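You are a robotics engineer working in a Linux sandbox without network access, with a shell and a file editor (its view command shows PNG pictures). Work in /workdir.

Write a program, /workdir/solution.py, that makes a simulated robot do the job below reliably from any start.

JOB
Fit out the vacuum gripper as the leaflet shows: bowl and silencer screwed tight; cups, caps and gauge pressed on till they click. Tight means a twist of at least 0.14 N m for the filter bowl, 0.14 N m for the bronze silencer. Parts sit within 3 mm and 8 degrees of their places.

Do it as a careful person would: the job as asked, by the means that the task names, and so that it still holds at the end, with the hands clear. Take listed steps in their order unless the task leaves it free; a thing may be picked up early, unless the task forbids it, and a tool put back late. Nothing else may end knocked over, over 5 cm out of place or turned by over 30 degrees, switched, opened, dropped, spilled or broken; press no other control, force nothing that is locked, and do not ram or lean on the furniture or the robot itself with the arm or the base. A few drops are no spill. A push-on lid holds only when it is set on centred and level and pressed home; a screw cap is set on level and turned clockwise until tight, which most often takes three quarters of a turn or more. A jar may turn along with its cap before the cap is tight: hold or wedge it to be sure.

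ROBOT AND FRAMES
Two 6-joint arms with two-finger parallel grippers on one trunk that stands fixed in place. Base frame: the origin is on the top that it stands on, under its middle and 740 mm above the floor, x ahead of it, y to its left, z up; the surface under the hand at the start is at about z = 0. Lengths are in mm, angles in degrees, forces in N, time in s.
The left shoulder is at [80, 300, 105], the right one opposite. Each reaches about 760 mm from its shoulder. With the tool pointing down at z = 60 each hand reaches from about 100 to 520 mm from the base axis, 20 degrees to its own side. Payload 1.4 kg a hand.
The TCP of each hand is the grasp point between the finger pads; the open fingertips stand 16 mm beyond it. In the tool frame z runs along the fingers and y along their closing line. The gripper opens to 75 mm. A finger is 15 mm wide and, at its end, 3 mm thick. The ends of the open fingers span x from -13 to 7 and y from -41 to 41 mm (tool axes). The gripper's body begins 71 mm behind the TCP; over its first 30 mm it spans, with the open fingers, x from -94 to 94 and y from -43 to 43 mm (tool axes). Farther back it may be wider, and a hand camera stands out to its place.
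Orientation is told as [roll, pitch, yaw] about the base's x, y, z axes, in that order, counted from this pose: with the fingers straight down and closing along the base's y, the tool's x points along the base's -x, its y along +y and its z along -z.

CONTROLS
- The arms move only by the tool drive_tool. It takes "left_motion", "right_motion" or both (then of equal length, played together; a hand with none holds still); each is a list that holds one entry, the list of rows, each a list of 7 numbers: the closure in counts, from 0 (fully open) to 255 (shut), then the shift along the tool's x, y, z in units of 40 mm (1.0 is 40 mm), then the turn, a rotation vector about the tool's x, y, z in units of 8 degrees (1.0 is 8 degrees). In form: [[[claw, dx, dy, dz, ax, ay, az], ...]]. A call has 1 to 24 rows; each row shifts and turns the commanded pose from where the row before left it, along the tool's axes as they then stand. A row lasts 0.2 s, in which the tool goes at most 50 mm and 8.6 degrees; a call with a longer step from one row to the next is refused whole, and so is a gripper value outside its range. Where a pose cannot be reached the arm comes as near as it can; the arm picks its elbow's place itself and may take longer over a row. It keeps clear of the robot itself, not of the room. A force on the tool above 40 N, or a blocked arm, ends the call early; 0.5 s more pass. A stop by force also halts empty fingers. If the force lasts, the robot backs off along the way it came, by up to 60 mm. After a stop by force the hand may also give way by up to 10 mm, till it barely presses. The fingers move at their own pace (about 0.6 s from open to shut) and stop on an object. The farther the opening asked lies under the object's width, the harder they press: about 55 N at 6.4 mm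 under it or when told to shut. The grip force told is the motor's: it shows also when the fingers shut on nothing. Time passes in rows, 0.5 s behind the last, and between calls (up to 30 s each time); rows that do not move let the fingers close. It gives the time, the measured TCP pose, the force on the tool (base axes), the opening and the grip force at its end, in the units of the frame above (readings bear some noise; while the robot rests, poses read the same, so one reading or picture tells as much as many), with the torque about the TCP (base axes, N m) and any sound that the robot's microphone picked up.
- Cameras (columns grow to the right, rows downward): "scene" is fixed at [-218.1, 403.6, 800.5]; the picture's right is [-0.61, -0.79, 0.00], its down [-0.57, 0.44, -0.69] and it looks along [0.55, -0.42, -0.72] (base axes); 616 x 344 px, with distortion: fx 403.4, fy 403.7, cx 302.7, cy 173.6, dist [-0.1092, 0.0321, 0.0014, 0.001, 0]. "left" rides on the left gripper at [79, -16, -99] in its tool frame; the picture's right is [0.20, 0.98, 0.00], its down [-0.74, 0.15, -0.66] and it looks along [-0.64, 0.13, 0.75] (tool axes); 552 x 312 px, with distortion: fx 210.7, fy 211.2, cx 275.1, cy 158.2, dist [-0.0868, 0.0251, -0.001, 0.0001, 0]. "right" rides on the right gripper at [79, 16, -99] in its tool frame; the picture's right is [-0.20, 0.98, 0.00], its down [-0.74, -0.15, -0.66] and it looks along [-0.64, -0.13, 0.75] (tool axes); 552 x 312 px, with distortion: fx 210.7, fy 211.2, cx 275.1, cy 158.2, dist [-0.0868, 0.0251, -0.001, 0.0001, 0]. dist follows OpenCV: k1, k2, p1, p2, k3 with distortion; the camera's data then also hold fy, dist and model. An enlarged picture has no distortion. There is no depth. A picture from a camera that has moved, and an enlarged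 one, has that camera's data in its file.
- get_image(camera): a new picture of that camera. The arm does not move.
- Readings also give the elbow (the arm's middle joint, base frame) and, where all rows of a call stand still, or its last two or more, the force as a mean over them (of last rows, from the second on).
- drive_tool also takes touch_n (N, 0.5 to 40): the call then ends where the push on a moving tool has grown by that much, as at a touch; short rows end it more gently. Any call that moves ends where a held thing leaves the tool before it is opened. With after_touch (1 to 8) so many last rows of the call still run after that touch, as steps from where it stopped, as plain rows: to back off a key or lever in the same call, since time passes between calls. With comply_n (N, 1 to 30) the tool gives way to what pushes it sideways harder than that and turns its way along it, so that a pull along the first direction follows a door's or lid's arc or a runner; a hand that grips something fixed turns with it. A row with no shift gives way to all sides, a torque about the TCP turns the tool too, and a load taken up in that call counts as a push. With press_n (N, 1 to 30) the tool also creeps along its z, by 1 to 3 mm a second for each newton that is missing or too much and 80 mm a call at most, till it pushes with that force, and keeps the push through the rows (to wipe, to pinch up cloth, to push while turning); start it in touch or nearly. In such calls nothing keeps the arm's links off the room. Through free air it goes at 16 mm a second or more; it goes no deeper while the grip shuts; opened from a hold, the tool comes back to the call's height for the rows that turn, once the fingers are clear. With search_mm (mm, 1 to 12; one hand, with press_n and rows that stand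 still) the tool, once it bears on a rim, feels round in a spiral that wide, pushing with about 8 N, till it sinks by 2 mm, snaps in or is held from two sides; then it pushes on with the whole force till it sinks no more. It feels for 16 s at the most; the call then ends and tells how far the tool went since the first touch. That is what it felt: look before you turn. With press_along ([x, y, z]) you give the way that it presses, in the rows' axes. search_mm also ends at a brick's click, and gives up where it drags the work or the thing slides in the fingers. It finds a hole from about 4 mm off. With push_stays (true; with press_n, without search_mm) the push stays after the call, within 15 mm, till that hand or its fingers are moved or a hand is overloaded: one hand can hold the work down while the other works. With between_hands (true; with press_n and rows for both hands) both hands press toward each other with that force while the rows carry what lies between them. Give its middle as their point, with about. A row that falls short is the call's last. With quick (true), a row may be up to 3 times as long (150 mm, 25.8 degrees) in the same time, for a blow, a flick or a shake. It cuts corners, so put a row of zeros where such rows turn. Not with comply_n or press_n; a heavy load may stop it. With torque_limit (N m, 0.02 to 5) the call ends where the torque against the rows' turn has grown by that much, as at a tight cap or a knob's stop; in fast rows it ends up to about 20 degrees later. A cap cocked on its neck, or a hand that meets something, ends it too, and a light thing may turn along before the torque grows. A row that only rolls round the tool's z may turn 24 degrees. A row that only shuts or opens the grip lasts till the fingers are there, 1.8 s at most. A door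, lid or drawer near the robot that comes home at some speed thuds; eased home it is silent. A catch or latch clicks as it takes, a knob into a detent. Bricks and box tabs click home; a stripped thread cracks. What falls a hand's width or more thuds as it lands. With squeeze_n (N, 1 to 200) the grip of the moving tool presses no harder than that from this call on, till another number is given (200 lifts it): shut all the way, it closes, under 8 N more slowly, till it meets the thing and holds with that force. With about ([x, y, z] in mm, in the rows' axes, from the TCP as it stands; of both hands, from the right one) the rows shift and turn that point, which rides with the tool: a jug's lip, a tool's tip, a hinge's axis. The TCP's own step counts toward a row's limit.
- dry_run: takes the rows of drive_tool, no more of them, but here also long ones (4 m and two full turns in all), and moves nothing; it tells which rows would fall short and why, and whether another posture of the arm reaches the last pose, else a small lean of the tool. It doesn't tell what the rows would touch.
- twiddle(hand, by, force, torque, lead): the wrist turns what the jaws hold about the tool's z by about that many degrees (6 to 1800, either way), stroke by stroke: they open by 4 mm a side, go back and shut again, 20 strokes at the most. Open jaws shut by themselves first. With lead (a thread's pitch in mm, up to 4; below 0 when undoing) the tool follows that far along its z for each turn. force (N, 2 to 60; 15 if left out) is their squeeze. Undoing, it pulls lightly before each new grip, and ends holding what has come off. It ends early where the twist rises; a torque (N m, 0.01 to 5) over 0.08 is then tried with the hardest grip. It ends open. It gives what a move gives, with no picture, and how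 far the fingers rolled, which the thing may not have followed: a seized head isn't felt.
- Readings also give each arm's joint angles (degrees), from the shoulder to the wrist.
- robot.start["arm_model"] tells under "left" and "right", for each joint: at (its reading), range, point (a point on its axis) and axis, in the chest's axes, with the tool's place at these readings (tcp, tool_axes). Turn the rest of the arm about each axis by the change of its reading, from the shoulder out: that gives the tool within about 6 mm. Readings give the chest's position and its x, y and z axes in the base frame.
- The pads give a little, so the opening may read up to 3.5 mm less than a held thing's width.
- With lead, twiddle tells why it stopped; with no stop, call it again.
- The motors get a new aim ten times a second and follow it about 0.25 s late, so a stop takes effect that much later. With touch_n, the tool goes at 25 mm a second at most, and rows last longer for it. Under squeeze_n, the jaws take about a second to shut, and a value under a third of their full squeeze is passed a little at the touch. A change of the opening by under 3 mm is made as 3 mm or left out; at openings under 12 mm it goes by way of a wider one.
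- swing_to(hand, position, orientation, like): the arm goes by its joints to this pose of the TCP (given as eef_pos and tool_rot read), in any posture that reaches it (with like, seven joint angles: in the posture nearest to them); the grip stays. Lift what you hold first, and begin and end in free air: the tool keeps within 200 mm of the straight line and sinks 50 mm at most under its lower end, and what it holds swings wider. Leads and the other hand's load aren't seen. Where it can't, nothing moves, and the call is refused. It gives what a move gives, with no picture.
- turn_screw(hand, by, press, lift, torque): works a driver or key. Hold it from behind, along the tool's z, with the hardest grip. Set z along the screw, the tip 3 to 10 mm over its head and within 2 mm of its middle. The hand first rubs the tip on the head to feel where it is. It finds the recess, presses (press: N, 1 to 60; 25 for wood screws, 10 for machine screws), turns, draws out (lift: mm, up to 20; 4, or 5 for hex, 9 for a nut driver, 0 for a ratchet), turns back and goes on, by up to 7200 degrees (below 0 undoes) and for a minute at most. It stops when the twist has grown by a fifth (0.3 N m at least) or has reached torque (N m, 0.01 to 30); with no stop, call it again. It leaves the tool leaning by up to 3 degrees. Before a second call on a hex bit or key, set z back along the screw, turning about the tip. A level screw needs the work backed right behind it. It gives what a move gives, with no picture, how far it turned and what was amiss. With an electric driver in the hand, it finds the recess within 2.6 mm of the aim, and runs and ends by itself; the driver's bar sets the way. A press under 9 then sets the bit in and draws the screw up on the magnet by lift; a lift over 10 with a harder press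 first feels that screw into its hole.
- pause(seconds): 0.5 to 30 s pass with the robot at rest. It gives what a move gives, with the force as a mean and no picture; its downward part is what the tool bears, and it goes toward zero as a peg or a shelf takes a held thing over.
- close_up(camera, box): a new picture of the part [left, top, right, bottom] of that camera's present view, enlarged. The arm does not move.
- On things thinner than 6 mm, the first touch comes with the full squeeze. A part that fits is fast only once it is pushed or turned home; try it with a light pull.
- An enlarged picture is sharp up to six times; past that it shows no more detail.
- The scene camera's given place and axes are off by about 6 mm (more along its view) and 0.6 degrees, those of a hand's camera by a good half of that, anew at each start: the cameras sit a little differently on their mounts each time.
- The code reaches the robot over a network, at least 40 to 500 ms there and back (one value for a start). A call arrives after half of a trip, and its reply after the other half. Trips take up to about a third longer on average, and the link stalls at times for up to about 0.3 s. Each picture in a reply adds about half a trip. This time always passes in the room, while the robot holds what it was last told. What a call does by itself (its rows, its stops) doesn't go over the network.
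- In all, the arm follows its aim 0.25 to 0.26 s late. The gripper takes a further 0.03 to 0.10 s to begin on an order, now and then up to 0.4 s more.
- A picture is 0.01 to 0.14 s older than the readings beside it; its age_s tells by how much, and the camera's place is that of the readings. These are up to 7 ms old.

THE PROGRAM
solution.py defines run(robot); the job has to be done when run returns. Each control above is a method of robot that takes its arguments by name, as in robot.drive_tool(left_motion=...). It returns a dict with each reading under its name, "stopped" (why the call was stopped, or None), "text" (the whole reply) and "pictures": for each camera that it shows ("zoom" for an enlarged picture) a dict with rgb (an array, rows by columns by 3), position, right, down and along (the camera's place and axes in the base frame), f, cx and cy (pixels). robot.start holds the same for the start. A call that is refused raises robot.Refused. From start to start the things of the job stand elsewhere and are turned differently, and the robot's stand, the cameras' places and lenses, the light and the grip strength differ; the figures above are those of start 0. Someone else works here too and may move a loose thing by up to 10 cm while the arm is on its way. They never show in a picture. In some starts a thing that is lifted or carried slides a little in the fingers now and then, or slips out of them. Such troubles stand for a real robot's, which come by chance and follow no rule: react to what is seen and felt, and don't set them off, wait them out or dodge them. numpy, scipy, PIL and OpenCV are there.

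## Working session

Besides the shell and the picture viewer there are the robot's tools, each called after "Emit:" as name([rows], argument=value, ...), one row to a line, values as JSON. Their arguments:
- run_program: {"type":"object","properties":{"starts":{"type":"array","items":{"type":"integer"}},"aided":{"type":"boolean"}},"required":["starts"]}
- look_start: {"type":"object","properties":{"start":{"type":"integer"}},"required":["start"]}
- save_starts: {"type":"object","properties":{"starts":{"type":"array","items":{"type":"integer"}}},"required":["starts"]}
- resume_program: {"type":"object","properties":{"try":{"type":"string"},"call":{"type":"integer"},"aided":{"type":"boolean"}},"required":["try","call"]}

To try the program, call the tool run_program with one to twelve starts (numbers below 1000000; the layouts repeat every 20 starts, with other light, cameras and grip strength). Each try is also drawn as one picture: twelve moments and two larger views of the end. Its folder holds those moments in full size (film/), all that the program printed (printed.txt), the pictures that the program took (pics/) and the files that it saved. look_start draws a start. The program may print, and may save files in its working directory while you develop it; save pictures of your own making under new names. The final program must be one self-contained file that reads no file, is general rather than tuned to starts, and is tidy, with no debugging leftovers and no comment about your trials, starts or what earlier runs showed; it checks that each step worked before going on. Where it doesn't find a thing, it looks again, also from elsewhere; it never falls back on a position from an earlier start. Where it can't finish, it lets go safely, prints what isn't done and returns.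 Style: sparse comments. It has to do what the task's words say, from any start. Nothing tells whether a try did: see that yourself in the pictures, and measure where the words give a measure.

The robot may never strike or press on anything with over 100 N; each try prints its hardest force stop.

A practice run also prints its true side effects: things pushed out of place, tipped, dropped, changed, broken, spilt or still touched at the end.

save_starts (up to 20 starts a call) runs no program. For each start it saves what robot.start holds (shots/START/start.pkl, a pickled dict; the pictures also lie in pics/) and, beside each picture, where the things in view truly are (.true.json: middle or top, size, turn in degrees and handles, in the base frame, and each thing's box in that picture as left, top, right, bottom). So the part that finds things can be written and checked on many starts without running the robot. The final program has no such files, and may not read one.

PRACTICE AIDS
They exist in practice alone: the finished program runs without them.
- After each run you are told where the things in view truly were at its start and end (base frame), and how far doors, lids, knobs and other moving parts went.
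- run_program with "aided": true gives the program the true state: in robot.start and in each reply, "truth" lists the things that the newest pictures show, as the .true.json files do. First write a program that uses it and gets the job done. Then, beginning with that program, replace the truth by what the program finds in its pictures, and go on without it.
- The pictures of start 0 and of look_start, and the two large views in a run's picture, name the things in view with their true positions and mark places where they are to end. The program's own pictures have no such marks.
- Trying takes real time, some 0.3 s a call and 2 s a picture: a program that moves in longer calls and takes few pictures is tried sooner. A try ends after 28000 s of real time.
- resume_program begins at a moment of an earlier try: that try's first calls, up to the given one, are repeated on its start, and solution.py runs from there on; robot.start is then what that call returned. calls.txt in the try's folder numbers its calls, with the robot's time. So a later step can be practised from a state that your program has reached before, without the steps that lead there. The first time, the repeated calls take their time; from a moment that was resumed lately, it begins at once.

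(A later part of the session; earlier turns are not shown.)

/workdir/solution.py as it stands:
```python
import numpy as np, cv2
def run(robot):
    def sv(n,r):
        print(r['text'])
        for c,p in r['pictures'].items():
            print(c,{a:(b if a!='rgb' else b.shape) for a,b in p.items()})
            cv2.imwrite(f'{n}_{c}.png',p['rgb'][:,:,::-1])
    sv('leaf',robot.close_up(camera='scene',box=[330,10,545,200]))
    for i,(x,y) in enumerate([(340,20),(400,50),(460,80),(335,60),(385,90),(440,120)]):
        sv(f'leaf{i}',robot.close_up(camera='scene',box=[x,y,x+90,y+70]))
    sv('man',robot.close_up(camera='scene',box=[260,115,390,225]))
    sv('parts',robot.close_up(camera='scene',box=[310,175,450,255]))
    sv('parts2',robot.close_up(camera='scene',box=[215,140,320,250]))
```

View /workdir/runs/002_start1/film.png

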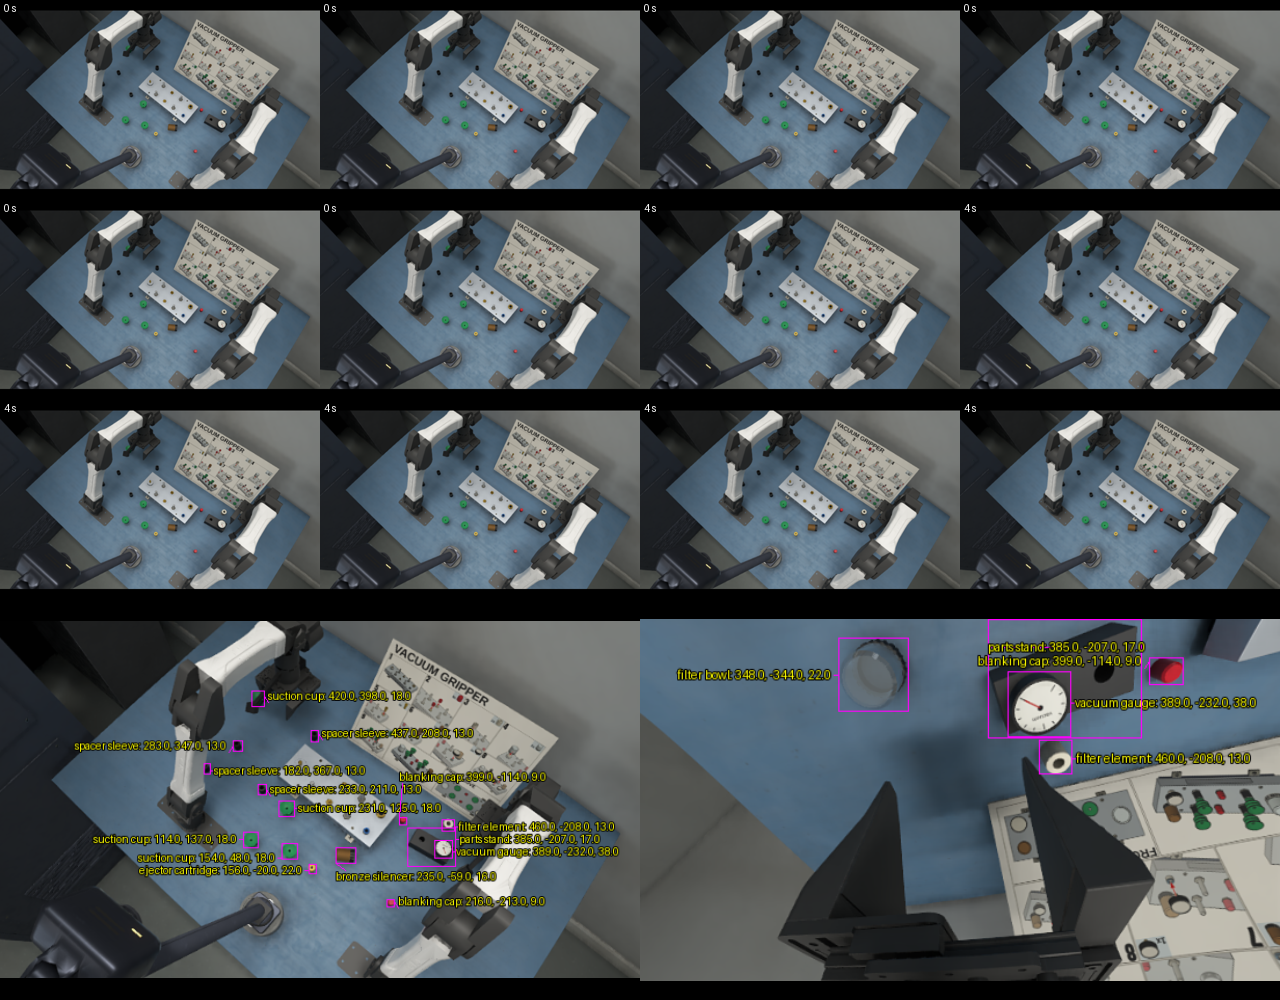

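```bash
mkdir -p /workdir/dev; cd /workdir; cat > dev/base0.py <<'E'
import numpy as np, cv2, pickle, time
from scipy.spatial.transform import Rotation as Rot
R0=np.diag([-1.,1,-1])
def rpy2R(r): return Rot.from_euler('xyz',r,degrees=True).as_matrix()@R0
def R2rpy(R): return Rot.from_matrix(R@R0.T).as_euler('xyz',degrees=True)
LOG=[]
class Bot:
    def __init__(s,robot):
        s.r=robot; s.last=robot.start; s.claw={'left':0,'right':0}
        s.cmd={h:s.pose(h) for h in s.claw}
    def call(s,name,**k):
        r=getattr(s.r,name)(**k)
        LOG.append((name,k,{a:(b if a!='pictures' else {c:{x:y for x,y in p.items()} for c,p in b.items()}) for a,b in r.items()}))
        if 'left_eef_pos' in r or 'right_eef_pos' in r: s.last={**s.last,**r}
        return r
    def pose(s,h): return np.array(s.last[h+'_eef_pos']),rpy2R(s.last[h+'_tool_rot'])
    def rows(s,h,p,R,step=40,n=None,frm=None):
        p0,Ra=frm or s.cmd[h]
        rv=Rot.from_matrix(Ra.T@R).as_rotvec()
        n=n or int(max(1,np.ceil(np.linalg.norm(p-p0)/step),np.ceil(np.degrees(np.linalg.norm(rv))/8)))
        out=[]
        for i in range(n):
            Ri=Ra@Rot.from_rotvec(rv*i/n).as_matrix()
            out.append([s.claw[h],*(Ri.T@(p-p0)/n/40),*(np.degrees(rv)/n/8)])
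        return [[float(x) for x in r] for r in out]
    def go(s,h,p,rpy,step=40,**k):
        p=np.array(p,float);R=rpy2R(rpy) if np.ndim(rpy)==1 else rpy
        rows=s.rows(h,p,R,step)
        for i in range(0,len(rows),24):
            r=s.call('drive_tool',**{h+'_motion':[rows[i:i+24]]},**k)
        s.cmd[h]=(p,R)
        print(h,'cmd',p.round(1),R2rpy(R).round(1),'got',r[h+'_eef_pos'],r[h+'_tool_rot'],'F',r[h+'_wrist_force'],'q',r[h+'_joint angles'],r['stopped'],list(r['pictures']))
        return r
def dump(): pickle.dump(LOG,open('log.pkl','wb'))
E
cat dev/base0.py > solution.py; cat >> solution.py <<'E'
def run(robot):
    b=Bot(robot)
    t=time.time()
    r=b.go('left',[380,280,150],[0,0,0]); print(r['text']); print(r.keys())
    r=b.call('close_up',camera='scene',box=[200,0,340,100]); print(r['text'],r.keys())
    r=b.call('get_image',camera='left'); print(r['text'],r.keys())
    for h,p,o in [('left',[330,130,130],[0,0,-30]),('left',[330,130,130],[0,0,0]),('left',[330,60,130],[0,0,-60]),('left',[360,130,130],[0,0,-90]),('left',[300,50,130],[0,0,0]),('left',[360,60,130],[0,0,-120]),('left',[380,140,130],[0,0,50]),('left',[330,280,150],[0,0,0]),
      ('right',[330,-200,150],[0,0,0]),('right',[330,-40,130],[0,0,30]),('right',[330,-40,130],[0,0,0]),('right',[350,-20,130],[0,0,90]),('right',[360,0,130],[0,0,130]),('right',[330,-20,130],[0,0,-50]),]:
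        b.go(h,p,o)
        b.call('close_up',camera=h,box=[138,30,414,186])
        b.call('close_up',camera='scene',box=[230,60,430,230])
        print(time.time()-t)
    r=b.call('dry_run',left_motion=[[[0,-10,0,0,0,0,0]]]); print(r)
    dump()
E
```

```text
(no output)
```

Emit:
run_program(starts=[1])

```text
start 1: the program ran to its end; ended at 46 s after 46 calls; force stops 0; side effects: none; picture: runs/004_start1/film.png
truly, at the start (base frame, mm): spacer sleeve middle [233.0, 211.0, 13.0], turned 140.0 degrees; spacer sleeve middle [182.0, 367.0, 13.0], turned -157.0 degrees; spacer sleeve middle [437.0, 208.0, 13.0], turned 122.0 degrees; spacer sleeve middle [283.0, 347.0, 13.0], turned 105.0 degrees; filter element middle [460.0, -208.0, 13.0], turned -16.0 degrees; ejector cartridge middle [156.0, -20.0, 22.0], turned 21.0 degrees; suction cup middle [114.0, 137.0, 18.0], turned -69.0 degrees; suction cup middle [231.0, 125.0, 18.0], turned -64.0 degrees; suction cup middle [154.0, 48.0, 18.0], turned -55.0 degrees; suction cup middle [420.0, 398.0, 18.0], turned 128.0 degrees; blanking cap middle [216.0, -213.0, 9.0], turned 96.0 degrees; blanking cap middle [399.0, -114.0, 9.0], turned -21.0 degrees; filter bowl middle [348.0, -344.0, 22.0], turned -116.0 degrees; bronze silencer middle [235.0, -59.0, 16.0], turned 123.0 degrees; vacuum gauge middle [389.0, -232.0, 38.0], turned -81.0 degrees; parts stand middle [385.0, -207.0, 17.0], turned -81.0 degrees
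truly, at the end (base frame, mm): spacer sleeve middle [233.0, 211.0, 13.0], turned 140.0 degrees; spacer sleeve middle [182.0, 367.0, 13.0], turned -157.0 degrees; spacer sleeve middle [437.0, 208.0, 13.0], turned 122.0 degrees; spacer sleeve middle [283.0, 347.0, 13.0], turned 105.0 degrees; filter element middle [460.0, -208.0, 13.0], turned -16.0 degrees; ejector cartridge middle [156.0, -20.0, 22.0], turned 21.0 degrees; suction cup middle [114.0, 137.0, 18.0], turned -69.0 degrees; suction cup middle [231.0, 125.0, 18.0], turned -64.0 degrees; suction cup middle [154.0, 48.0, 18.0], turned -55.0 degrees; suction cup middle [420.0, 398.0, 18.0], turned 128.0 degrees; blanking cap middle [399.0, -114.0, 9.0], turned -21.0 degrees; filter bowl middle [348.0, -344.0, 22.0], turned -116.0 degrees; bronze silencer middle [235.0, -59.0, 16.0], turned 123.0 degrees; vacuum gauge middle [389.0, -232.0, 38.0], turned -81.0 degrees; parts stand middle [385.0, -207.0, 17.0], turned -81.0 degrees; gripper leaflet middle [598.0, -67.0, 133.0], turned -87.0 degrees
805908
left cmd [330.  60. 130.] [  0.   0. -60.] got [330.2, 60.3, 130.2] [-0.1, -0.3, -59.5] F [-2.9, 3.6, -1.6] q [43.4, 30.3, 0.0, 64.9, 84.7, 89.8, -16.1] None []
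17.709020614624023
left cmd [360. 130. 130.] [  0.   0. -90.] got [359.2, 128.5, 129.9] [-0.3, 0.2, -89.8] F [3.4, -2.9, 1.6] q [35.7, 22.0, 0.0, 77.2, 81.2, 90.0, -54.1] None []
22.813661575317383
left cmd [300.  50. 130.] [0. 0. 0.] got [300.2, 50.3, 129.3] [0.1, 0.2, -0.1] F [-4.0, 3.0, -2.5] q [41.3, 24.2, 0.0, 74.2, 81.8, 89.9, 41.2] None []
28.888972759246826
left cmd [360.  60. 130.] [   0.    0. -120.] got [359.0, 59.4, 128.7] [0.0, 0.0, -119.8] F [4.4, -4.7, 2.8] q [45.2, 27.7, 0.0, 69.2, 83.2, 90.0, -74.6] None []
35.78930950164795
left cmd [380. 140. 130.] [ 0.  0. 50.] got [379.5, 138.1, 127.9] [0.2, -0.1, 49.5] F [5.1, -2.0, 2.1] q [20.3, 22.3, 0.0, 77.1, 80.7, 90.1, 69.8] None []
43.560654401779175
left cmd [330. 280. 150.] [0. 0. 0.] got [330.9, 278.7, 148.3] [0.2, 0.1, 0.2] F [-2.1, -1.4, -2.3] q [4.0, 9.8, 0.0, 88.7, 81.6, 90.2, 4.2] None []
48.36830735206604
right cmd [ 330. -200.  150.] [0. 0. 0.] got [331.8, -199.6, 148.9] [0.2, 0.0, -0.1] F [-1.6, -1.6, -1.8] q [17.5, 13.2, 0.0, 84.5, 82.3, 89.8, 17.6] None []
53.107726097106934
right cmd [330. -40. 130.] [ 0.  0. 30.] got [329.1, -41.1, 130.3] [0.2, -0.4, 29.6] F [-5.3, -5.5, -4.9] q [42.4, 33.8, 0.0, 59.3, 86.5, 89.9, 12.8] None []
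57.73374366760254
right cmd [330. -40. 130.] [0. 0. 0.] got [330.6, -38.5, 128.2] [-0.1, 0.3, 0.3] F [-4.3, -2.7, -2.7] q [39.7, 32.4, 0.0, 62.2, 85.7, 89.9, 39.4] None []
61.95850586891174
right cmd [350. -20. 130.] [ 0.  0. 90.] got [336.1, -35.3, 129.3] [0.2, -0.5, 29.5] F [1.4, 0.7, 1.4] q [42.3, 36.4, 0.0, 55.4, 87.7, 89.9, 12.8] None []
66.61030387878418
right cmd [360.   0. 130.] [  0.   0. 130.] got [342.2, -35.9, 128.1] [0.1, -0.9, 42.9] F [-4.2, -4.7, -3.6] q [43.1, 37.4, 0.0, 53.9, 87.8, 89.9, 0.1] None []
70.96194124221802
right cmd [330. -20. 130.] [  0.   0. -50.] got [328.5, -16.7, 125.4] [0.5, 0.4, -76.8] F [5.1, 2.2, 2.3] q [40.7, 20.7, 0.0, 80.0, 78.6, 89.8, 117.5] None []
77.56858372688293
{'stopped': None, 'text': 'left hand would fall short: row 1 (row 1: joint 4 at its end (1 is at the shoulder); short by 321.0 mm and 0.0 degrees; no clear posture reaches the last pose from here)', 'left hand would fall short': 'row 1 (row 1: joint 4 at its end (1 is at the shoulder); short by 321.0 mm and 0.0 degrees; no clear posture reaches the last pose from here)', 'pictures': {}}
```

```bash
cd /workdir; head -c 2600 runs/004_start1/printed.txt; ls -la runs/004_start1/log.pkl; python3 - <<'E'
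import cv2, numpy as np,glob,pickle
L=pickle.load(open('runs/004_start1/log.pkl','rb'))
ims=[r['pictures']['zoom']['rgb'][:,:,::-1] for n,k,r in L if n=='close_up' and k['camera']!='scene']
print([i.shape for i in ims])
cv2.imwrite('pics/a.png',np.vstack([np.hstack(ims[i*3:i*3+3]) for i in range(4)]))
ims=[r['pictures']['zoom']['rgb'][:,:,::-1] for n,k,r in L if n=='close_up' and k['camera']=='scene']
cv2.imwrite('pics/b.png',np.vstack([np.hstack([ims[j] for j in i]) for i in [(0,1,4),(7,11,14)]]))
for n,k,r in L:
    if n=='drive_tool' and 'right_motion' in k: print([l for l in r['text'].split('\n') if not l.startswith(('left','right_','chest'))])
E
```

```text
left cmd [380. 280. 150.] [0. 0. 0.] got [379.8, 280.1, 147.2] [-0.2, 0.4, 0.0] F [4.7, -0.4, 1.2] q [3.1, 21.4, 0.0, 74.1, 84.9, 89.8, 3.1] None []
time_s: 1.1
left_eef_pos: [379.8, 280.1, 147.2]
left_tool_rot: [-0.2, 0.4, 0.0]
left_wrist_force: [4.7, -0.4, 1.2]
left_torque: [0.01, -0.01, 0.0]
left_width: 75.2
left_grip_force: 0.2
left_joint angles: [3.1, 21.4, 0.0, 74.1, 84.9, 89.8, 3.1]
left_elbow: [175.9, 293.9, 351.1]
right_eef_pos: [396.0, -296.3, 122.3]
right_tool_rot: [0.2, 1.5, 0.1]
right_wrist_force: [-0.1, 0.2, -0.1]
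right_torque: [0.01, -0.02, -0.01]
right_width: 75.2
right_grip_force: 0.1
right_joint angles: [0.5, 25.8, 0.0, 73.8, 82.0, 89.8, 0.4]
right_elbow: [195.1, -299.1, 343.1]
left joints allow a turn about the tool's z of: [120.0, -120.0]
chest position: [-0.2, -0.1, 105.0]
chest axes: [[1.0, 0.0, 0.0], [0.0, 1.0, 0.0], [0.0, 0.0, 1.0]]
dict_keys(['stopped', 'text', 'time_s', 'left_eef_pos', 'left_tool_rot', 'left_wrist_force', 'left_torque', 'left_width', 'left_grip_force', 'left_joint angles', 'left_elbow', 'right_eef_pos', 'right_tool_rot', 'right_wrist_force', 'right_torque', 'right_width', 'right_grip_force', 'right_joint angles', 'right_elbow', "left joints allow a turn about the tool's z of", 'chest position', 'chest axes', 'pictures'])
3.33 times; it has an f, cx and cy of its own dict_keys(['stopped', 'text', '3.33 times; it has an f, cx and cy of its own', 'pictures'])
taken dict_keys(['stopped', 'text', 'taken', 'pictures'])
left cmd [330. 130. 130.] [  0.   0. -30.] got [328.2, 132.1, 129.6] [-0.1, 0.2, -29.7] F [-4.3, 2.2, -2.8] q [31.7, 19.8, 0.0, 80.2, 80.2, 89.9, 2.0] None []
7.148231267929077
left cmd [330. 130. 130.] [0. 0. 0.] got [329.6, 130.1, 129.5] [0.0, 0.2, -0.7] F [3.4, -1.3, 2.3] q [28.5, 18.9, 0.0, 81.5, 79.7, 89.9, 27.8] None []
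12.221863269805908
left cmd [330.  60. 130.] [  0.   0. -60.] got [330.2, 60.3, 130.2] [-0.1, -0.3, -59.5] F [-2.9, 3.6, -1.6] q [43.4, 30.3, 0.0, 64.9, 84.7, 89.8, -16.1] None []
17.709020614624023
left cmd [360. 130. 130.] [  0.   0. -90.] got [359.2, 128.5, 129.9] [-0.3, 0.2, -89.8] F [3.4, -2.9, 1.6] q [35.7, 22.0, 0.0, 77.2, 81.2, 90.0, -54.1] None []
22.813661575317383
left cmd [300.  50. 130.] [0. 0. 0.] got [300.2, 50.3, 129.3] [0.1, 0.2, -0.1] F [-4.0, 3.0, -2.5] q [41.3, 24.2, 0.0, 74.2, 81.8, 89.9, 41.2] None []
28.888972759246826
left cmd [360.  60. 130.] [   0.    0. -120.] got [359.0, 59.4, 128.7] [0.0, 0.0, -119.8] F [4.4, -4.7, 2.8] q [45.2, 27.7, 0.0, 69.2, 83.2, 90.0, -74.6] None []
35.78930950164795
left cmd [380. 140. 130.] [ 0.  0. 50.] got [379.5, 138.1, 127.9-rw-r--r-- 1 agent agent 17463753 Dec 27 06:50 runs/004_start1/log.pkl
[(315, 552, 3), (315, 552, 3), (315, 552, 3), (315, 552, 3), (315, 552, 3), (315, 552, 3), (315, 552, 3), (315, 552, 3), (315, 552, 3), (315, 552, 3), (315, 552, 3), (315, 552, 3), (315, 552, 3), (315, 552, 3)]
['time_s: 30.7', "right joints allow a turn about the tool's z of: [100.0, -140.0]"]
['time_s: 33.1', "right joints allow a turn about the tool's z of: [110.0, -130.0]"]
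['time_s: 35.4', "right joints allow a turn about the tool's z of: [80.0, -160.0]"]
['time_s: 37.9', 'right hand out of reach, approached as far as the arm can: row 5 (row 5: joint 4 at its end (1 is at the shoulder); short by 5.0 mm and 8.0 degrees)', "right joints allow a turn about the tool's z of: [110.0, -130.0]"]
['time_s: 39.9', 'right hand out of reach, approached as far as the arm can: row 3 (row 3: joint 4 at its end (1 is at the shoulder); short by 5.0 mm and 7.0 degrees)', "right joints allow a turn about the tool's z of: [120.0, -120.0]"]
['time_s: 44.5', 'right hand out of reach, approached as far as the arm can: row 16 (row 16: joint 6 at its end (1 is at the shoulder); short by 2.0 mm and 5.0 degrees)', "right joints allow a turn about the tool's z of: [0.0, -240.0]"]
```

View /workdir/pics/a.png

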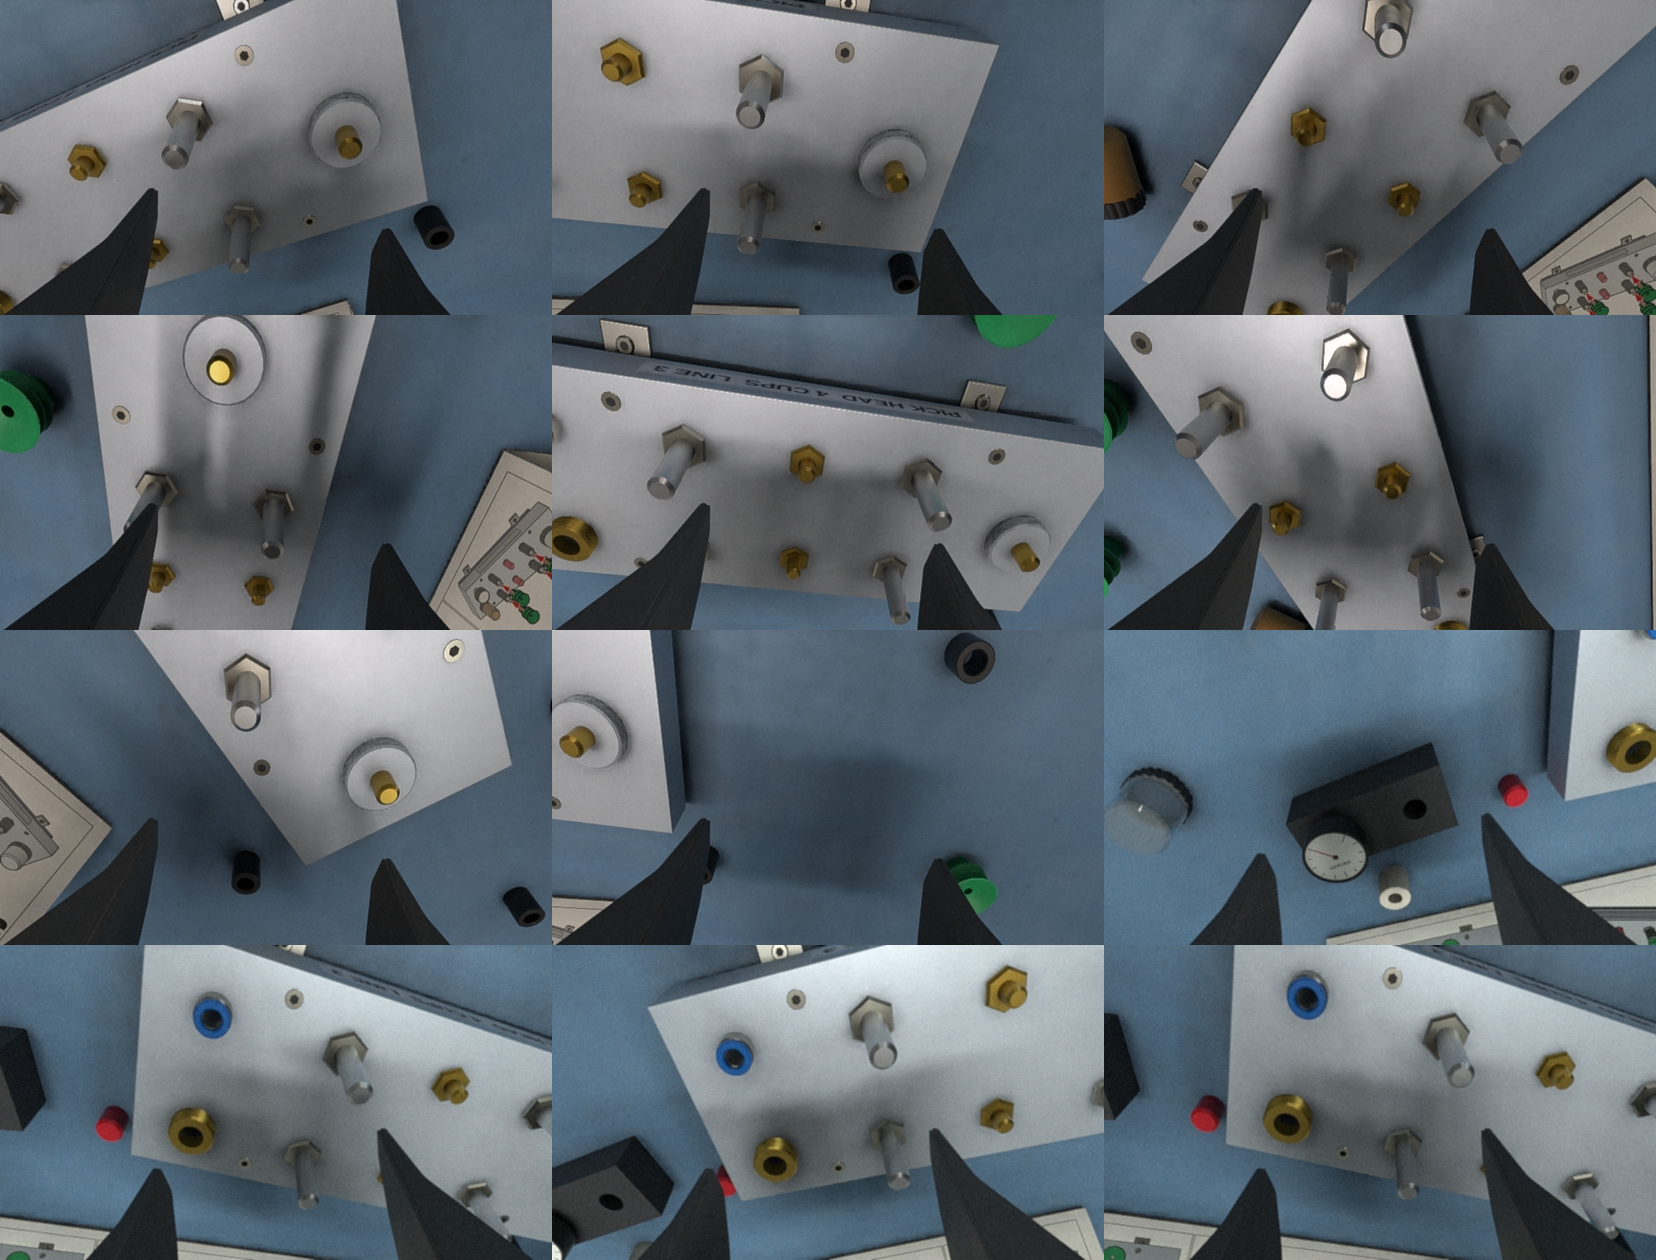

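View /workdir/pics/b.png

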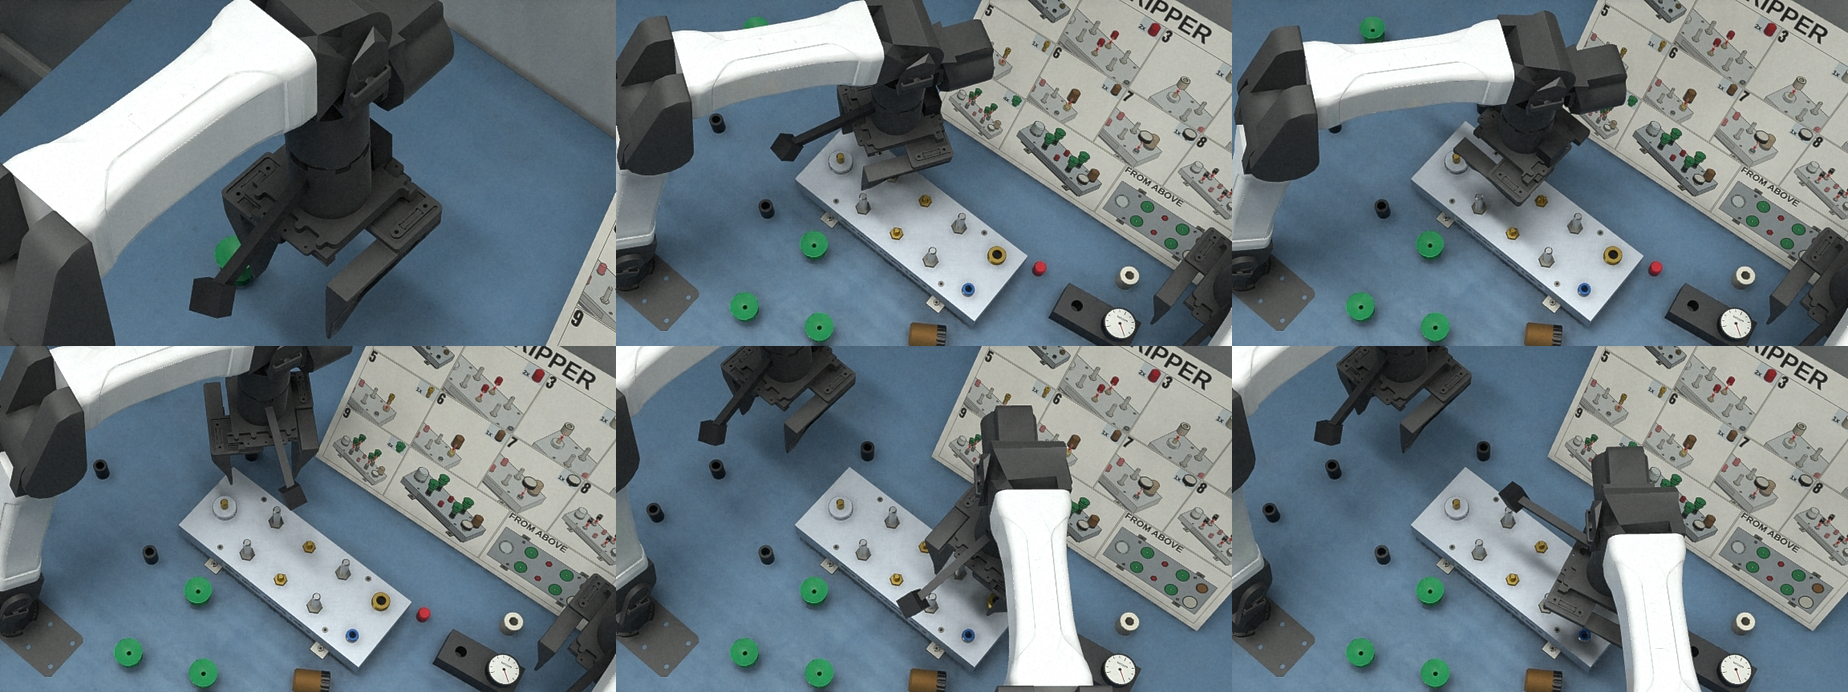

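```bash
cd /workdir; cat > dev/kin0.py <<'E'
class Kin:
    def __init__(s,start,h):
        m=start['arm_model'][h]; k=[0,1,3,4,5,6]
        s.at=np.array(m['at'])[k]; s.rng=np.array(m['range'])[k]
        c=np.array(start['chest position'])
        s.pt=np.array(m['point'])[k]+c; s.ax=np.array(m['axis'])[k]; s.ax/=np.linalg.norm(s.ax,axis=1)[:,None]
        s.p=np.array(m['tcp'])+c; s.R=Rot.from_matrix(np.array(m['tool_axes']).T).as_matrix()
    def fk(s,q):
        Rs=Rot.from_rotvec(s.ax*np.radians(q-s.at)[:,None]).as_matrix()
        R=np.eye(3);t=np.zeros(3);P=[];A=[]
        for i in range(6):
            P.append(R@s.pt[i]+t);A.append(R@s.ax[i])
            t=t+R@(s.pt[i]-Rs[i]@s.pt[i]);R=R@Rs[i]
        p=R@s.p+t;A=np.array(A);P=np.array(P)
        return p,R@s.R,np.hstack([np.cross(A,p-P),A]).T
    def ik(s,p,R,q=None):
        q=(s.at if q is None else q).copy()
        for i in range(40):
            a,B,J=s.fk(q)
            e=np.r_[p-a,200*Rot.from_matrix(R@B.T).as_rotvec()];J[3:]*=200
            if np.abs(e).max()<.05: return q,min((q-s.rng[:,0]).min(),(s.rng[:,1]-q).min())
            d=np.degrees(np.linalg.solve(J.T@J+25*np.eye(6),J.T@e))
            q+=d*min(1,25/np.abs(d).max())
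        return q,-99
E
python3 - <<'E'
exec(open('dev/base0.py').read());exec(open('dev/kin0.py').read())
st=pickle.load(open('shots/1/start.pkl','rb'))
L=pickle.load(open('runs/004_start1/log.pkl','rb'))
K={h:Kin(st,h) for h in('left','right')}
for n,k,r in L[:20]:
    if n=='drive_tool':
        h='left';q=np.array(r[h+'_joint angles'])[[0,1,3,4,5,6]]
        p,R,_=K[h].fk(q);print((p-r[h+'_eef_pos']).round(1),(R2rpy(R)-r[h+'_tool_rot']).round(1))
k=K['left']
print('max radial reach (margin 2deg) rows z, cols (roll,tilt outward)')
for z in [15,40,70,90,110,130,160,200]:
    row=[]
    for yaw,tilt in [(0,0),(60,0),(90,0),(112,0),(0,5),(0,10),(0,20),(0,30),(0,45),(0,-20),(0,-45)]:
        ok=[r for r in range(0,760,10) if k.ik(np.array([60.+r,300,z]),rpy2R([0,-tilt,0])@Rot.from_euler('z',yaw,degrees=True).as_matrix())[1]>2]
        row.append(f'{min(ok):3d}-{max(ok):3d}' if ok else '   -   ')
    print(z,' '.join(row))
E
```

```text
[-0.3 -0.5 -0.1] [ 0.  0. -0.]
[-0.2  0.   0.2] [ 0.  0. -0.]
[-0.3 -0.2 -0.1] [-0.  -0.1 -0. ]
[-0.3  0.1 -0.1] [-0.1  0.1 -0. ]
[-0.2  0.2 -0.1] [-0.  0. -0.]
[-0.2 -0.4 -0. ] [-0.  0. -0.]
[-0.6 -0.  -0.1] [-0.1  0.  -0. ]
max radial reach (margin 2deg) rows z, cols (roll,tilt outward)
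15   0-460   0-480   0-500   0-520   0-480  10-510  20-550  60-590 130-660   0-350   0-200
40   0-450   0-470   0-490   0-510  10-470  10-500  30-540  50-590 120-650   0-320   0-170
70  20-430  30-450  50-470  70-490  20-460  30-480  30-530  40-570 100-640   0-280   0-110
90  40-410  50-430  70-450  90-470  40-440  40-470  40-520  40-570  90-640  40-250    -   
110  60-390  70-410  90-430 110-450  60-430  50-460  50-510  50-560  70-630 110-180    -   
130  90-360 100-380 120-400 140-420  80-400  70-440  60-500  50-550  50-620    -       -   
160 150-300 170-320 190-340 210-350 120-360 110-410  80-480  70-530  50-600    -       -   
200    -       -       -       -       -    190-320 130-430  90-500  60-580    -       -   
```

```bash
cd /workdir; cat dev/base0.py dev/kin0.py > solution.py; cat >> solution.py <<'E'
def toolR(h,p,tilt,roll=0):
    b=np.array([60,300 if h=='left' else -300]); a=np.degrees(np.arctan2(p[1]-b[1],p[0]-b[0]))+roll
    return rpy2R([0,-tilt,a])
def run(robot):
    b=Bot(robot)
    def view(h,c,tilt,up,w=120,roll=0):
        c=np.array(c,float)
        R=toolR(h,c,tilt,roll)
        cam=R@np.array([79,-16 if h=='left' else 16,-99.])
        p=c+cam/np.linalg.norm(cam)*up
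        b.go(h,np.r_[b.cmd[h][0][:2],110],b.cmd[h][1])
        b.go(h,np.r_[p[:2],110],R)
        b.go(h,p,R)
        r=b.call('close_up',camera=h,box=[275-w/2,158-w*.28,275+w/2,158+w*.28])
    view('left',[233,211,13],0,40); view('left',[233,211,13],25,60)
    view('left',[114,137,18],0,50,150); view('left',[114,137,18],30,70,150)
    view('left',[156,-20,22],0,50,150); view('left',[156,-20,22],30,70,150)
    b.go('left',[150,50,110],b.cmd['left'][1]);b.go('left',[300,300,110],[0,-10,0])
    view('right',[235,-59,16],0,50,150,30); view('right',[235,-59,16],0,50,150,-60)
    view('right',[216,-213,9],0,40); view('right',[216,-213,9],30,60)
    view('right',[348,-344,22],0,55,150); view('right',[348,-344,22],30,70,150)
    view('right',[389,-232,38],0,55,150); view('right',[389,-232,38],35,70,150,-50)
    view('right',[460,-208,13],0,70,120,70)
    dump()
E
```

```text
(no output)
```

Emit:
run_program(starts=[1])

```text
start 1: the program ran to its end; ended at 74 s after 62 calls; force stops 0; side effects: none; picture: runs/005_start1/film.png
truly, at the start (base frame, mm): spacer sleeve middle [233.0, 211.0, 13.0], turned 140.0 degrees; spacer sleeve middle [182.0, 367.0, 13.0], turned -157.0 degrees; spacer sleeve middle [437.0, 208.0, 13.0], turned 122.0 degrees; spacer sleeve middle [283.0, 347.0, 13.0], turned 105.0 degrees; filter element middle [460.0, -208.0, 13.0], turned -16.0 degrees; ejector cartridge middle [156.0, -20.0, 22.0], turned 21.0 degrees; suction cup middle [114.0, 137.0, 18.0], turned -69.0 degrees; suction cup middle [231.0, 125.0, 18.0], turned -64.0 degrees; suction cup middle [154.0, 48.0, 18.0], turned -55.0 degrees; suction cup middle [420.0, 398.0, 18.0], turned 128.0 degrees; blanking cap middle [216.0, -213.0, 9.0],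 turned 96.0 degrees; blanking cap middle [399.0, -114.0, 9.0], turned -21.0 degrees; filter bowl middle [348.0, -344.0, 22.0], turned -116.0 degrees; bronze silencer middle [235.0, -59.0, 16.0], turned 123.0 degrees; vacuum gauge middle [389.0, -232.0, 38.0], turned -81.0 degrees; parts stand middle [385.0, -207.0, 17.0], turned -81.0 degrees
truly, at the end (base frame, mm): spacer sleeve middle [233.0, 211.0, 13.0], turned 140.0 degrees; spacer sleeve middle [182.0, 367.0, 13.0], turned -157.0 degrees; spacer sleeve middle [437.0, 208.0, 13.0], turned 122.0 degrees; spacer sleeve middle [283.0, 347.0, 13.0], turned 105.0 degrees; filter element middle [460.0, -208.0, 13.0], turned -16.0 degrees; ejector cartridge middle [156.0, -20.0, 22.0], turned 21.0 degrees; suction cup middle [114.0, 137.0, 18.0], turned -69.0 degrees; suction cup middle [231.0, 125.0, 18.0], turned -64.0 degrees; suction cup middle [154.0, 48.0, 18.0], turned -55.0 degrees; suction cup middle [420.0, 398.0, 18.0], turned 128.0 degrees; blanking cap middle [216.0, -213.0, 9.0], turned 96.0 degrees; blanking cap middle [399.0, -114.0, 9.0], turned -21.0 degrees; filter bowl middle [348.0, -344.0, 22.0], turned -116.0 degrees; bronze silencer middle [235.0, -59.0, 16.0], turned 123.0 degrees; vacuum gauge middle [389.0, -232.0, 38.0], turned -81.0 degrees; parts stand middle [385.0, -207.0, 17.0], turned -81.0 degrees
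-233.4  110. ] [  0.  -30.   29.1] got [186.4, -221.6, 186.4] [0.3, -19.5, 29.0] F [0.3, 2.4, 0.5] q [31.7, -32.4, 0.0, 112.9, 80.1, 90.6, 2.6] None []
right cmd [ 315.4 -332.   110. ] [ 0.   0.  -8.7] got [292.4, -290.5, 175.6] [-2.3, 0.4, 2.0] F [-1.7, 0.5, -1.4] q [3.7, 2.3, 0.0, 90.8, 87.4, 92.3, 1.6] None []
right cmd [ 315.4 -332.    64.7] [ 0.   0.  -8.7] got [295.4, -292.4, 129.9] [-2.3, 0.7, 1.6] F [2.2, 1.2, 2.0] q [3.2, 2.2, 0.0, 101.3, 77.2, 92.3, 1.5] None []
right cmd [ 315.4 -332.   110. ] [ 0.   0.  -8.7] got [294.0, -291.3, 175.4] [-2.3, 0.5, 1.7] F [-4.8, -1.7, -2.8] q [3.5, 2.7, 0.0, 90.5, 87.4, 92.3, 1.7] None []
right cmd [ 285.4 -325.6  110. ] [  0.  -30.   -8.7] got [265.0, -291.8, 176.9] [-2.9, -29.0, 2.8] F [2.2, 1.5, 3.9] q [5.0, -30.3, 0.0, 116.7, 64.8, 93.9, 1.9] None []
right cmd [ 285.4 -325.6   47.4] [  0.  -30.   -8.7] got [262.2, -294.2, 115.2] [-3.1, -29.3, 3.0] F [1.9, 0.5, 2.6] q [4.5, -34.0, 0.0, 132.7, 52.1, 93.8, 1.3] None []
right cmd [ 285.4 -325.6  110. ] [  0.  -30.   -8.7] got [263.8, -291.6, 174.7] [-3.0, -29.3, 3.1] F [0.9, -1.3, -3.6] q [5.2, -31.0, 0.0, 117.6, 64.2, 94.0, 1.8] None []
right cmd [ 354.3 -232.1  110. ] [ 0.   0.  11.7] got [312.0, -192.2, 170.7] [-2.7, 0.5, 21.1] F [-3.7, -2.5, -3.5] q [24.2, 11.5, 0.0, 81.6, 87.5, 92.6, 3.1] None []
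right cmd [ 354.3 -232.1   80.7] [ 0.   0.  11.7] got [314.2, -191.4, 142.0] [-2.7, 0.7, 21.2] F [-0.1, 0.7, 1.3] q [24.2, 11.4, 0.0, 88.3, 81.1, 92.6, 3.0] None []
right cmd [ 354.3 -232.1  110. ] [ 0.   0.  11.7] got [313.7, -191.6, 170.9] [-2.6, 0.3, 21.2] F [-3.0, -2.2, -3.0] q [24.2, 11.7, 0.0, 81.2, 87.5, 92.6, 3.0] None []
right cmd [ 342.2 -183.8  110. ] [ -0.  -35.  -38.3] got [294.7, -143.8, 169.8] [-1.8, -36.5, -27.3] F [1.8, 1.4, 2.4] q [46.4, -4.4, 0.0, 100.3, 74.4, 125.4, 71.2] None []
right cmd [ 342.2 -183.8   57.6] [ -0.  -35.  -38.3] got [294.0, -146.4, 116.2] [-2.7, -36.3, -26.7] F [0.8, 4.1, 1.0] q [46.2, -4.6, 0.0, 112.7, 62.8, 125.4, 70.8] None []
right cmd [ 342.2 -183.8  110. ] [ -0.  -35.  -38.3] got [292.7, -144.8, 167.1] [-2.5, -36.3, -26.9] F [-0.7, -4.1, -2.3] q [46.6, -4.4, 0.0, 100.8, 74.6, 125.4, 71.4] None []
right cmd [ 446.  -249.9  110. ] [ 0.  0. 83.] got [398.6, -188.9, 168.6] [-3.4, 0.9, 85.3] F [-2.3, -1.2, -0.6] q [25.5, 22.1, 0.0, 68.3, 87.1, 92.5, -59.9] None []
right cmd [ 446.  -249.9   67.3] [ 0.  0. 83.] got [401.3, -187.7, 125.0] [-3.0, 1.1, 85.4] F [2.6, 1.7, 2.4] q [25.4, 21.8, 0.0, 78.7, 77.4, 92.5, -60.1] None []
```

```bash
cd /workdir; python3 - <<'E'
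import cv2, numpy as np,glob,pickle
L=pickle.load(open('runs/005_start1/log.pkl','rb'))
ims=[cv2.resize(r['pictures']['zoom']['rgb'][:,:,::-1],(552,312)) for n,k,r in L if n=='close_up' and k['camera']!='scene']
cv2.imwrite('pics/a.png',np.vstack([np.hstack(ims[i*3:i*3+3]) for i in range(3)]))
for i,(n,k,r) in enumerate(L):
    if n=='drive_tool':
        x=[l for l in r['text'].split('\n') if 'reach' in l or 'short' in l]
        if x: print(i,x)
E
sed -n 19,30p runs/005_start1/printed.txt | cut -c1-200
```

```text
5 ["left hand out of reach, approached as far as the arm can: row 4 (row 4: the arm would meet the robot's body; short by 4.0 mm and 4.0 degrees)"]
6 ["left hand out of reach, approached as far as the arm can: row 1 (row 1: the arm would meet the robot's body; short by 35.0 mm and 0.0 degrees)"]
9 ['left hand out of reach, approached as far as the arm can: row 5 (row 5: joint 4 at its end (1 is at the shoulder); short by 8.0 mm and 4.0 degrees)']
14 ["left hand out of reach, approached as far as the arm can: row 2 (row 2: the arm would meet the robot's body; short by 34.0 mm and 0.0 degrees)"]
17 ['left hand out of reach, approached as far as the arm can: row 5 (row 5: joint 4 at its end (1 is at the shoulder); short by 40.0 mm and 6.0 degrees)']
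39 ["right hand out of reach, approached as far as the arm can: row 4 (row 4: the arm would meet the robot's body; short by 8.0 mm and 8.0 degrees)"]
40 ["right hand out of reach, approached as far as the arm can: row 1 (row 1: the arm would meet the robot's body; short by 40.0 mm and 0.0 degrees)"]
43 ['right hand out of reach, approached as far as the arm can: row 5 (row 5: joint 4 at its end (1 is at the shoulder); short by 20.0 mm and 6.0 degrees)']
51 ['right hand out of reach, approached as far as the arm can: row 5 (row 5: joint 4 at its end (1 is at the shoulder); short by 3.0 mm and 1.0 degrees)']
59 ['right hand out of reach, approached as far as the arm can: row 16 (row 16: joint 4 at its end (1 is at the shoulder); short by 8.0 mm and 8.0 degrees)']
left cmd [150.  50. 110.] [  0.  -30.  -73.3] got [195.3, 122.9, 217.0] [1.2, -42.3, -57.8] F [-2.1, -0.2, -4.3] q [51.1, -36.0, 0.0, 115.0, 58.9, 86.7, -4.9] None []
left cmd [300. 300. 110.] [  0. -10.   0.] got [272.7, 401.7, 179.6] [-11.9, -14.5, 18.0] F [-1.6, -1.2, -2.9] q [-33.5, -7.8, 0.0, 99.1, 77.9, 74.7, -15.6] None []
right cmd [ 396.  -296.6  110. ] [0.2 1.5 0.1] got [394.9, -296.7, 109.0] [0.2, 1.8, 0.1] F [3.4, 0.1, 1.0] q [0.4, 25.7, 0.0, 77.0, 79.1, 89.8, 0.3] None []
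right cmd [225.5 -89.1 110. ] [ 0.  0. 84.] got [225.4, -90.5, 111.3] [0.4, -0.1, 83.5] F [-2.9, -3.2, -1.9] q [55.9, 7.3, 0.0, 99.9, 72.9, 89.6, -27.7] None []
right cmd [225.5 -89.1  54.8] [ 0.  0. 84.] got [226.2, -87.4, 58.4] [0.2, -0.4, 83.6] F [1.1, 2.5, 1.0] q [56.1, 9.5, 0.0, 109.5, 60.7, 89.6, -27.5] None []
right cmd [225.5 -89.1 110. ] [ 0.  0. 84.] got [224.7, -89.7, 107.6] [0.5, 0.2, 83.7] F [-0.5, -1.7, -2.3] q [56.1, 7.8, 0.0, 100.2, 72.4, 89.6, -27.7] None []
right cmd [204.9 -49.5 110. ] [ 0.  0. -6.] got [205.6, -49.0, 109.7] [0.0, 0.4, -5.7] F [2.1, 3.3, 1.7] q [52.3, 8.8, 0.0, 98.7, 72.8, 89.7, 58.0] None []
right cmd [204.9 -49.5  54.8] [ 0.  0. -6.] got [205.4, -48.8, 57.8] [0.3, 0.1, -5.9] F [0.7, 0.1, 1.4] q [52.3, 10.2, 0.0, 108.9, 60.6, 89.7, 58.2] None []
right cmd [204.9 -49.5 110. ] [ 0.  0. -6.] got [204.4, -51.1, 107.9] [-0.3, 0.5, -5.9] F [-0.1, -1.4, -3.8] q [52.2, 8.5, 0.0, 99.4, 72.6, 89.7, 58.1] None []
right cmd [ 191.9 -220.7  110. ] [ 0.   0.  29.1] got [195.8, -218.3, 111.6] [0.0, 0.0, 29.2] F [0.2, 0.7, 0.6] q [30.7, -15.3, 0.0, 120.9, 74.4, 90.0, 1.5] None []
right cmd [ 191.9 -220.7   40. ] [ 0.   0.  29.1] got [192.7, -219.2, 43.9] [0.0, -0.1, 29.3] F [0.0, 1.1, 1.7] q [30.9, -13.4, 0.0, 135.0, 58.2, 90.0, 1.6] None []
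right cmd [ 191.9 -220.7  110. ] [ 0.   0.  29.1] got [192.2, -221.6, 108.7] [0.0, 0.6, 29.3] F [-2.1, 0.3, -2.8] q [30.4, -15.8, 0.0, 122.0, 74.4, 90.0, 1.1] None []
```

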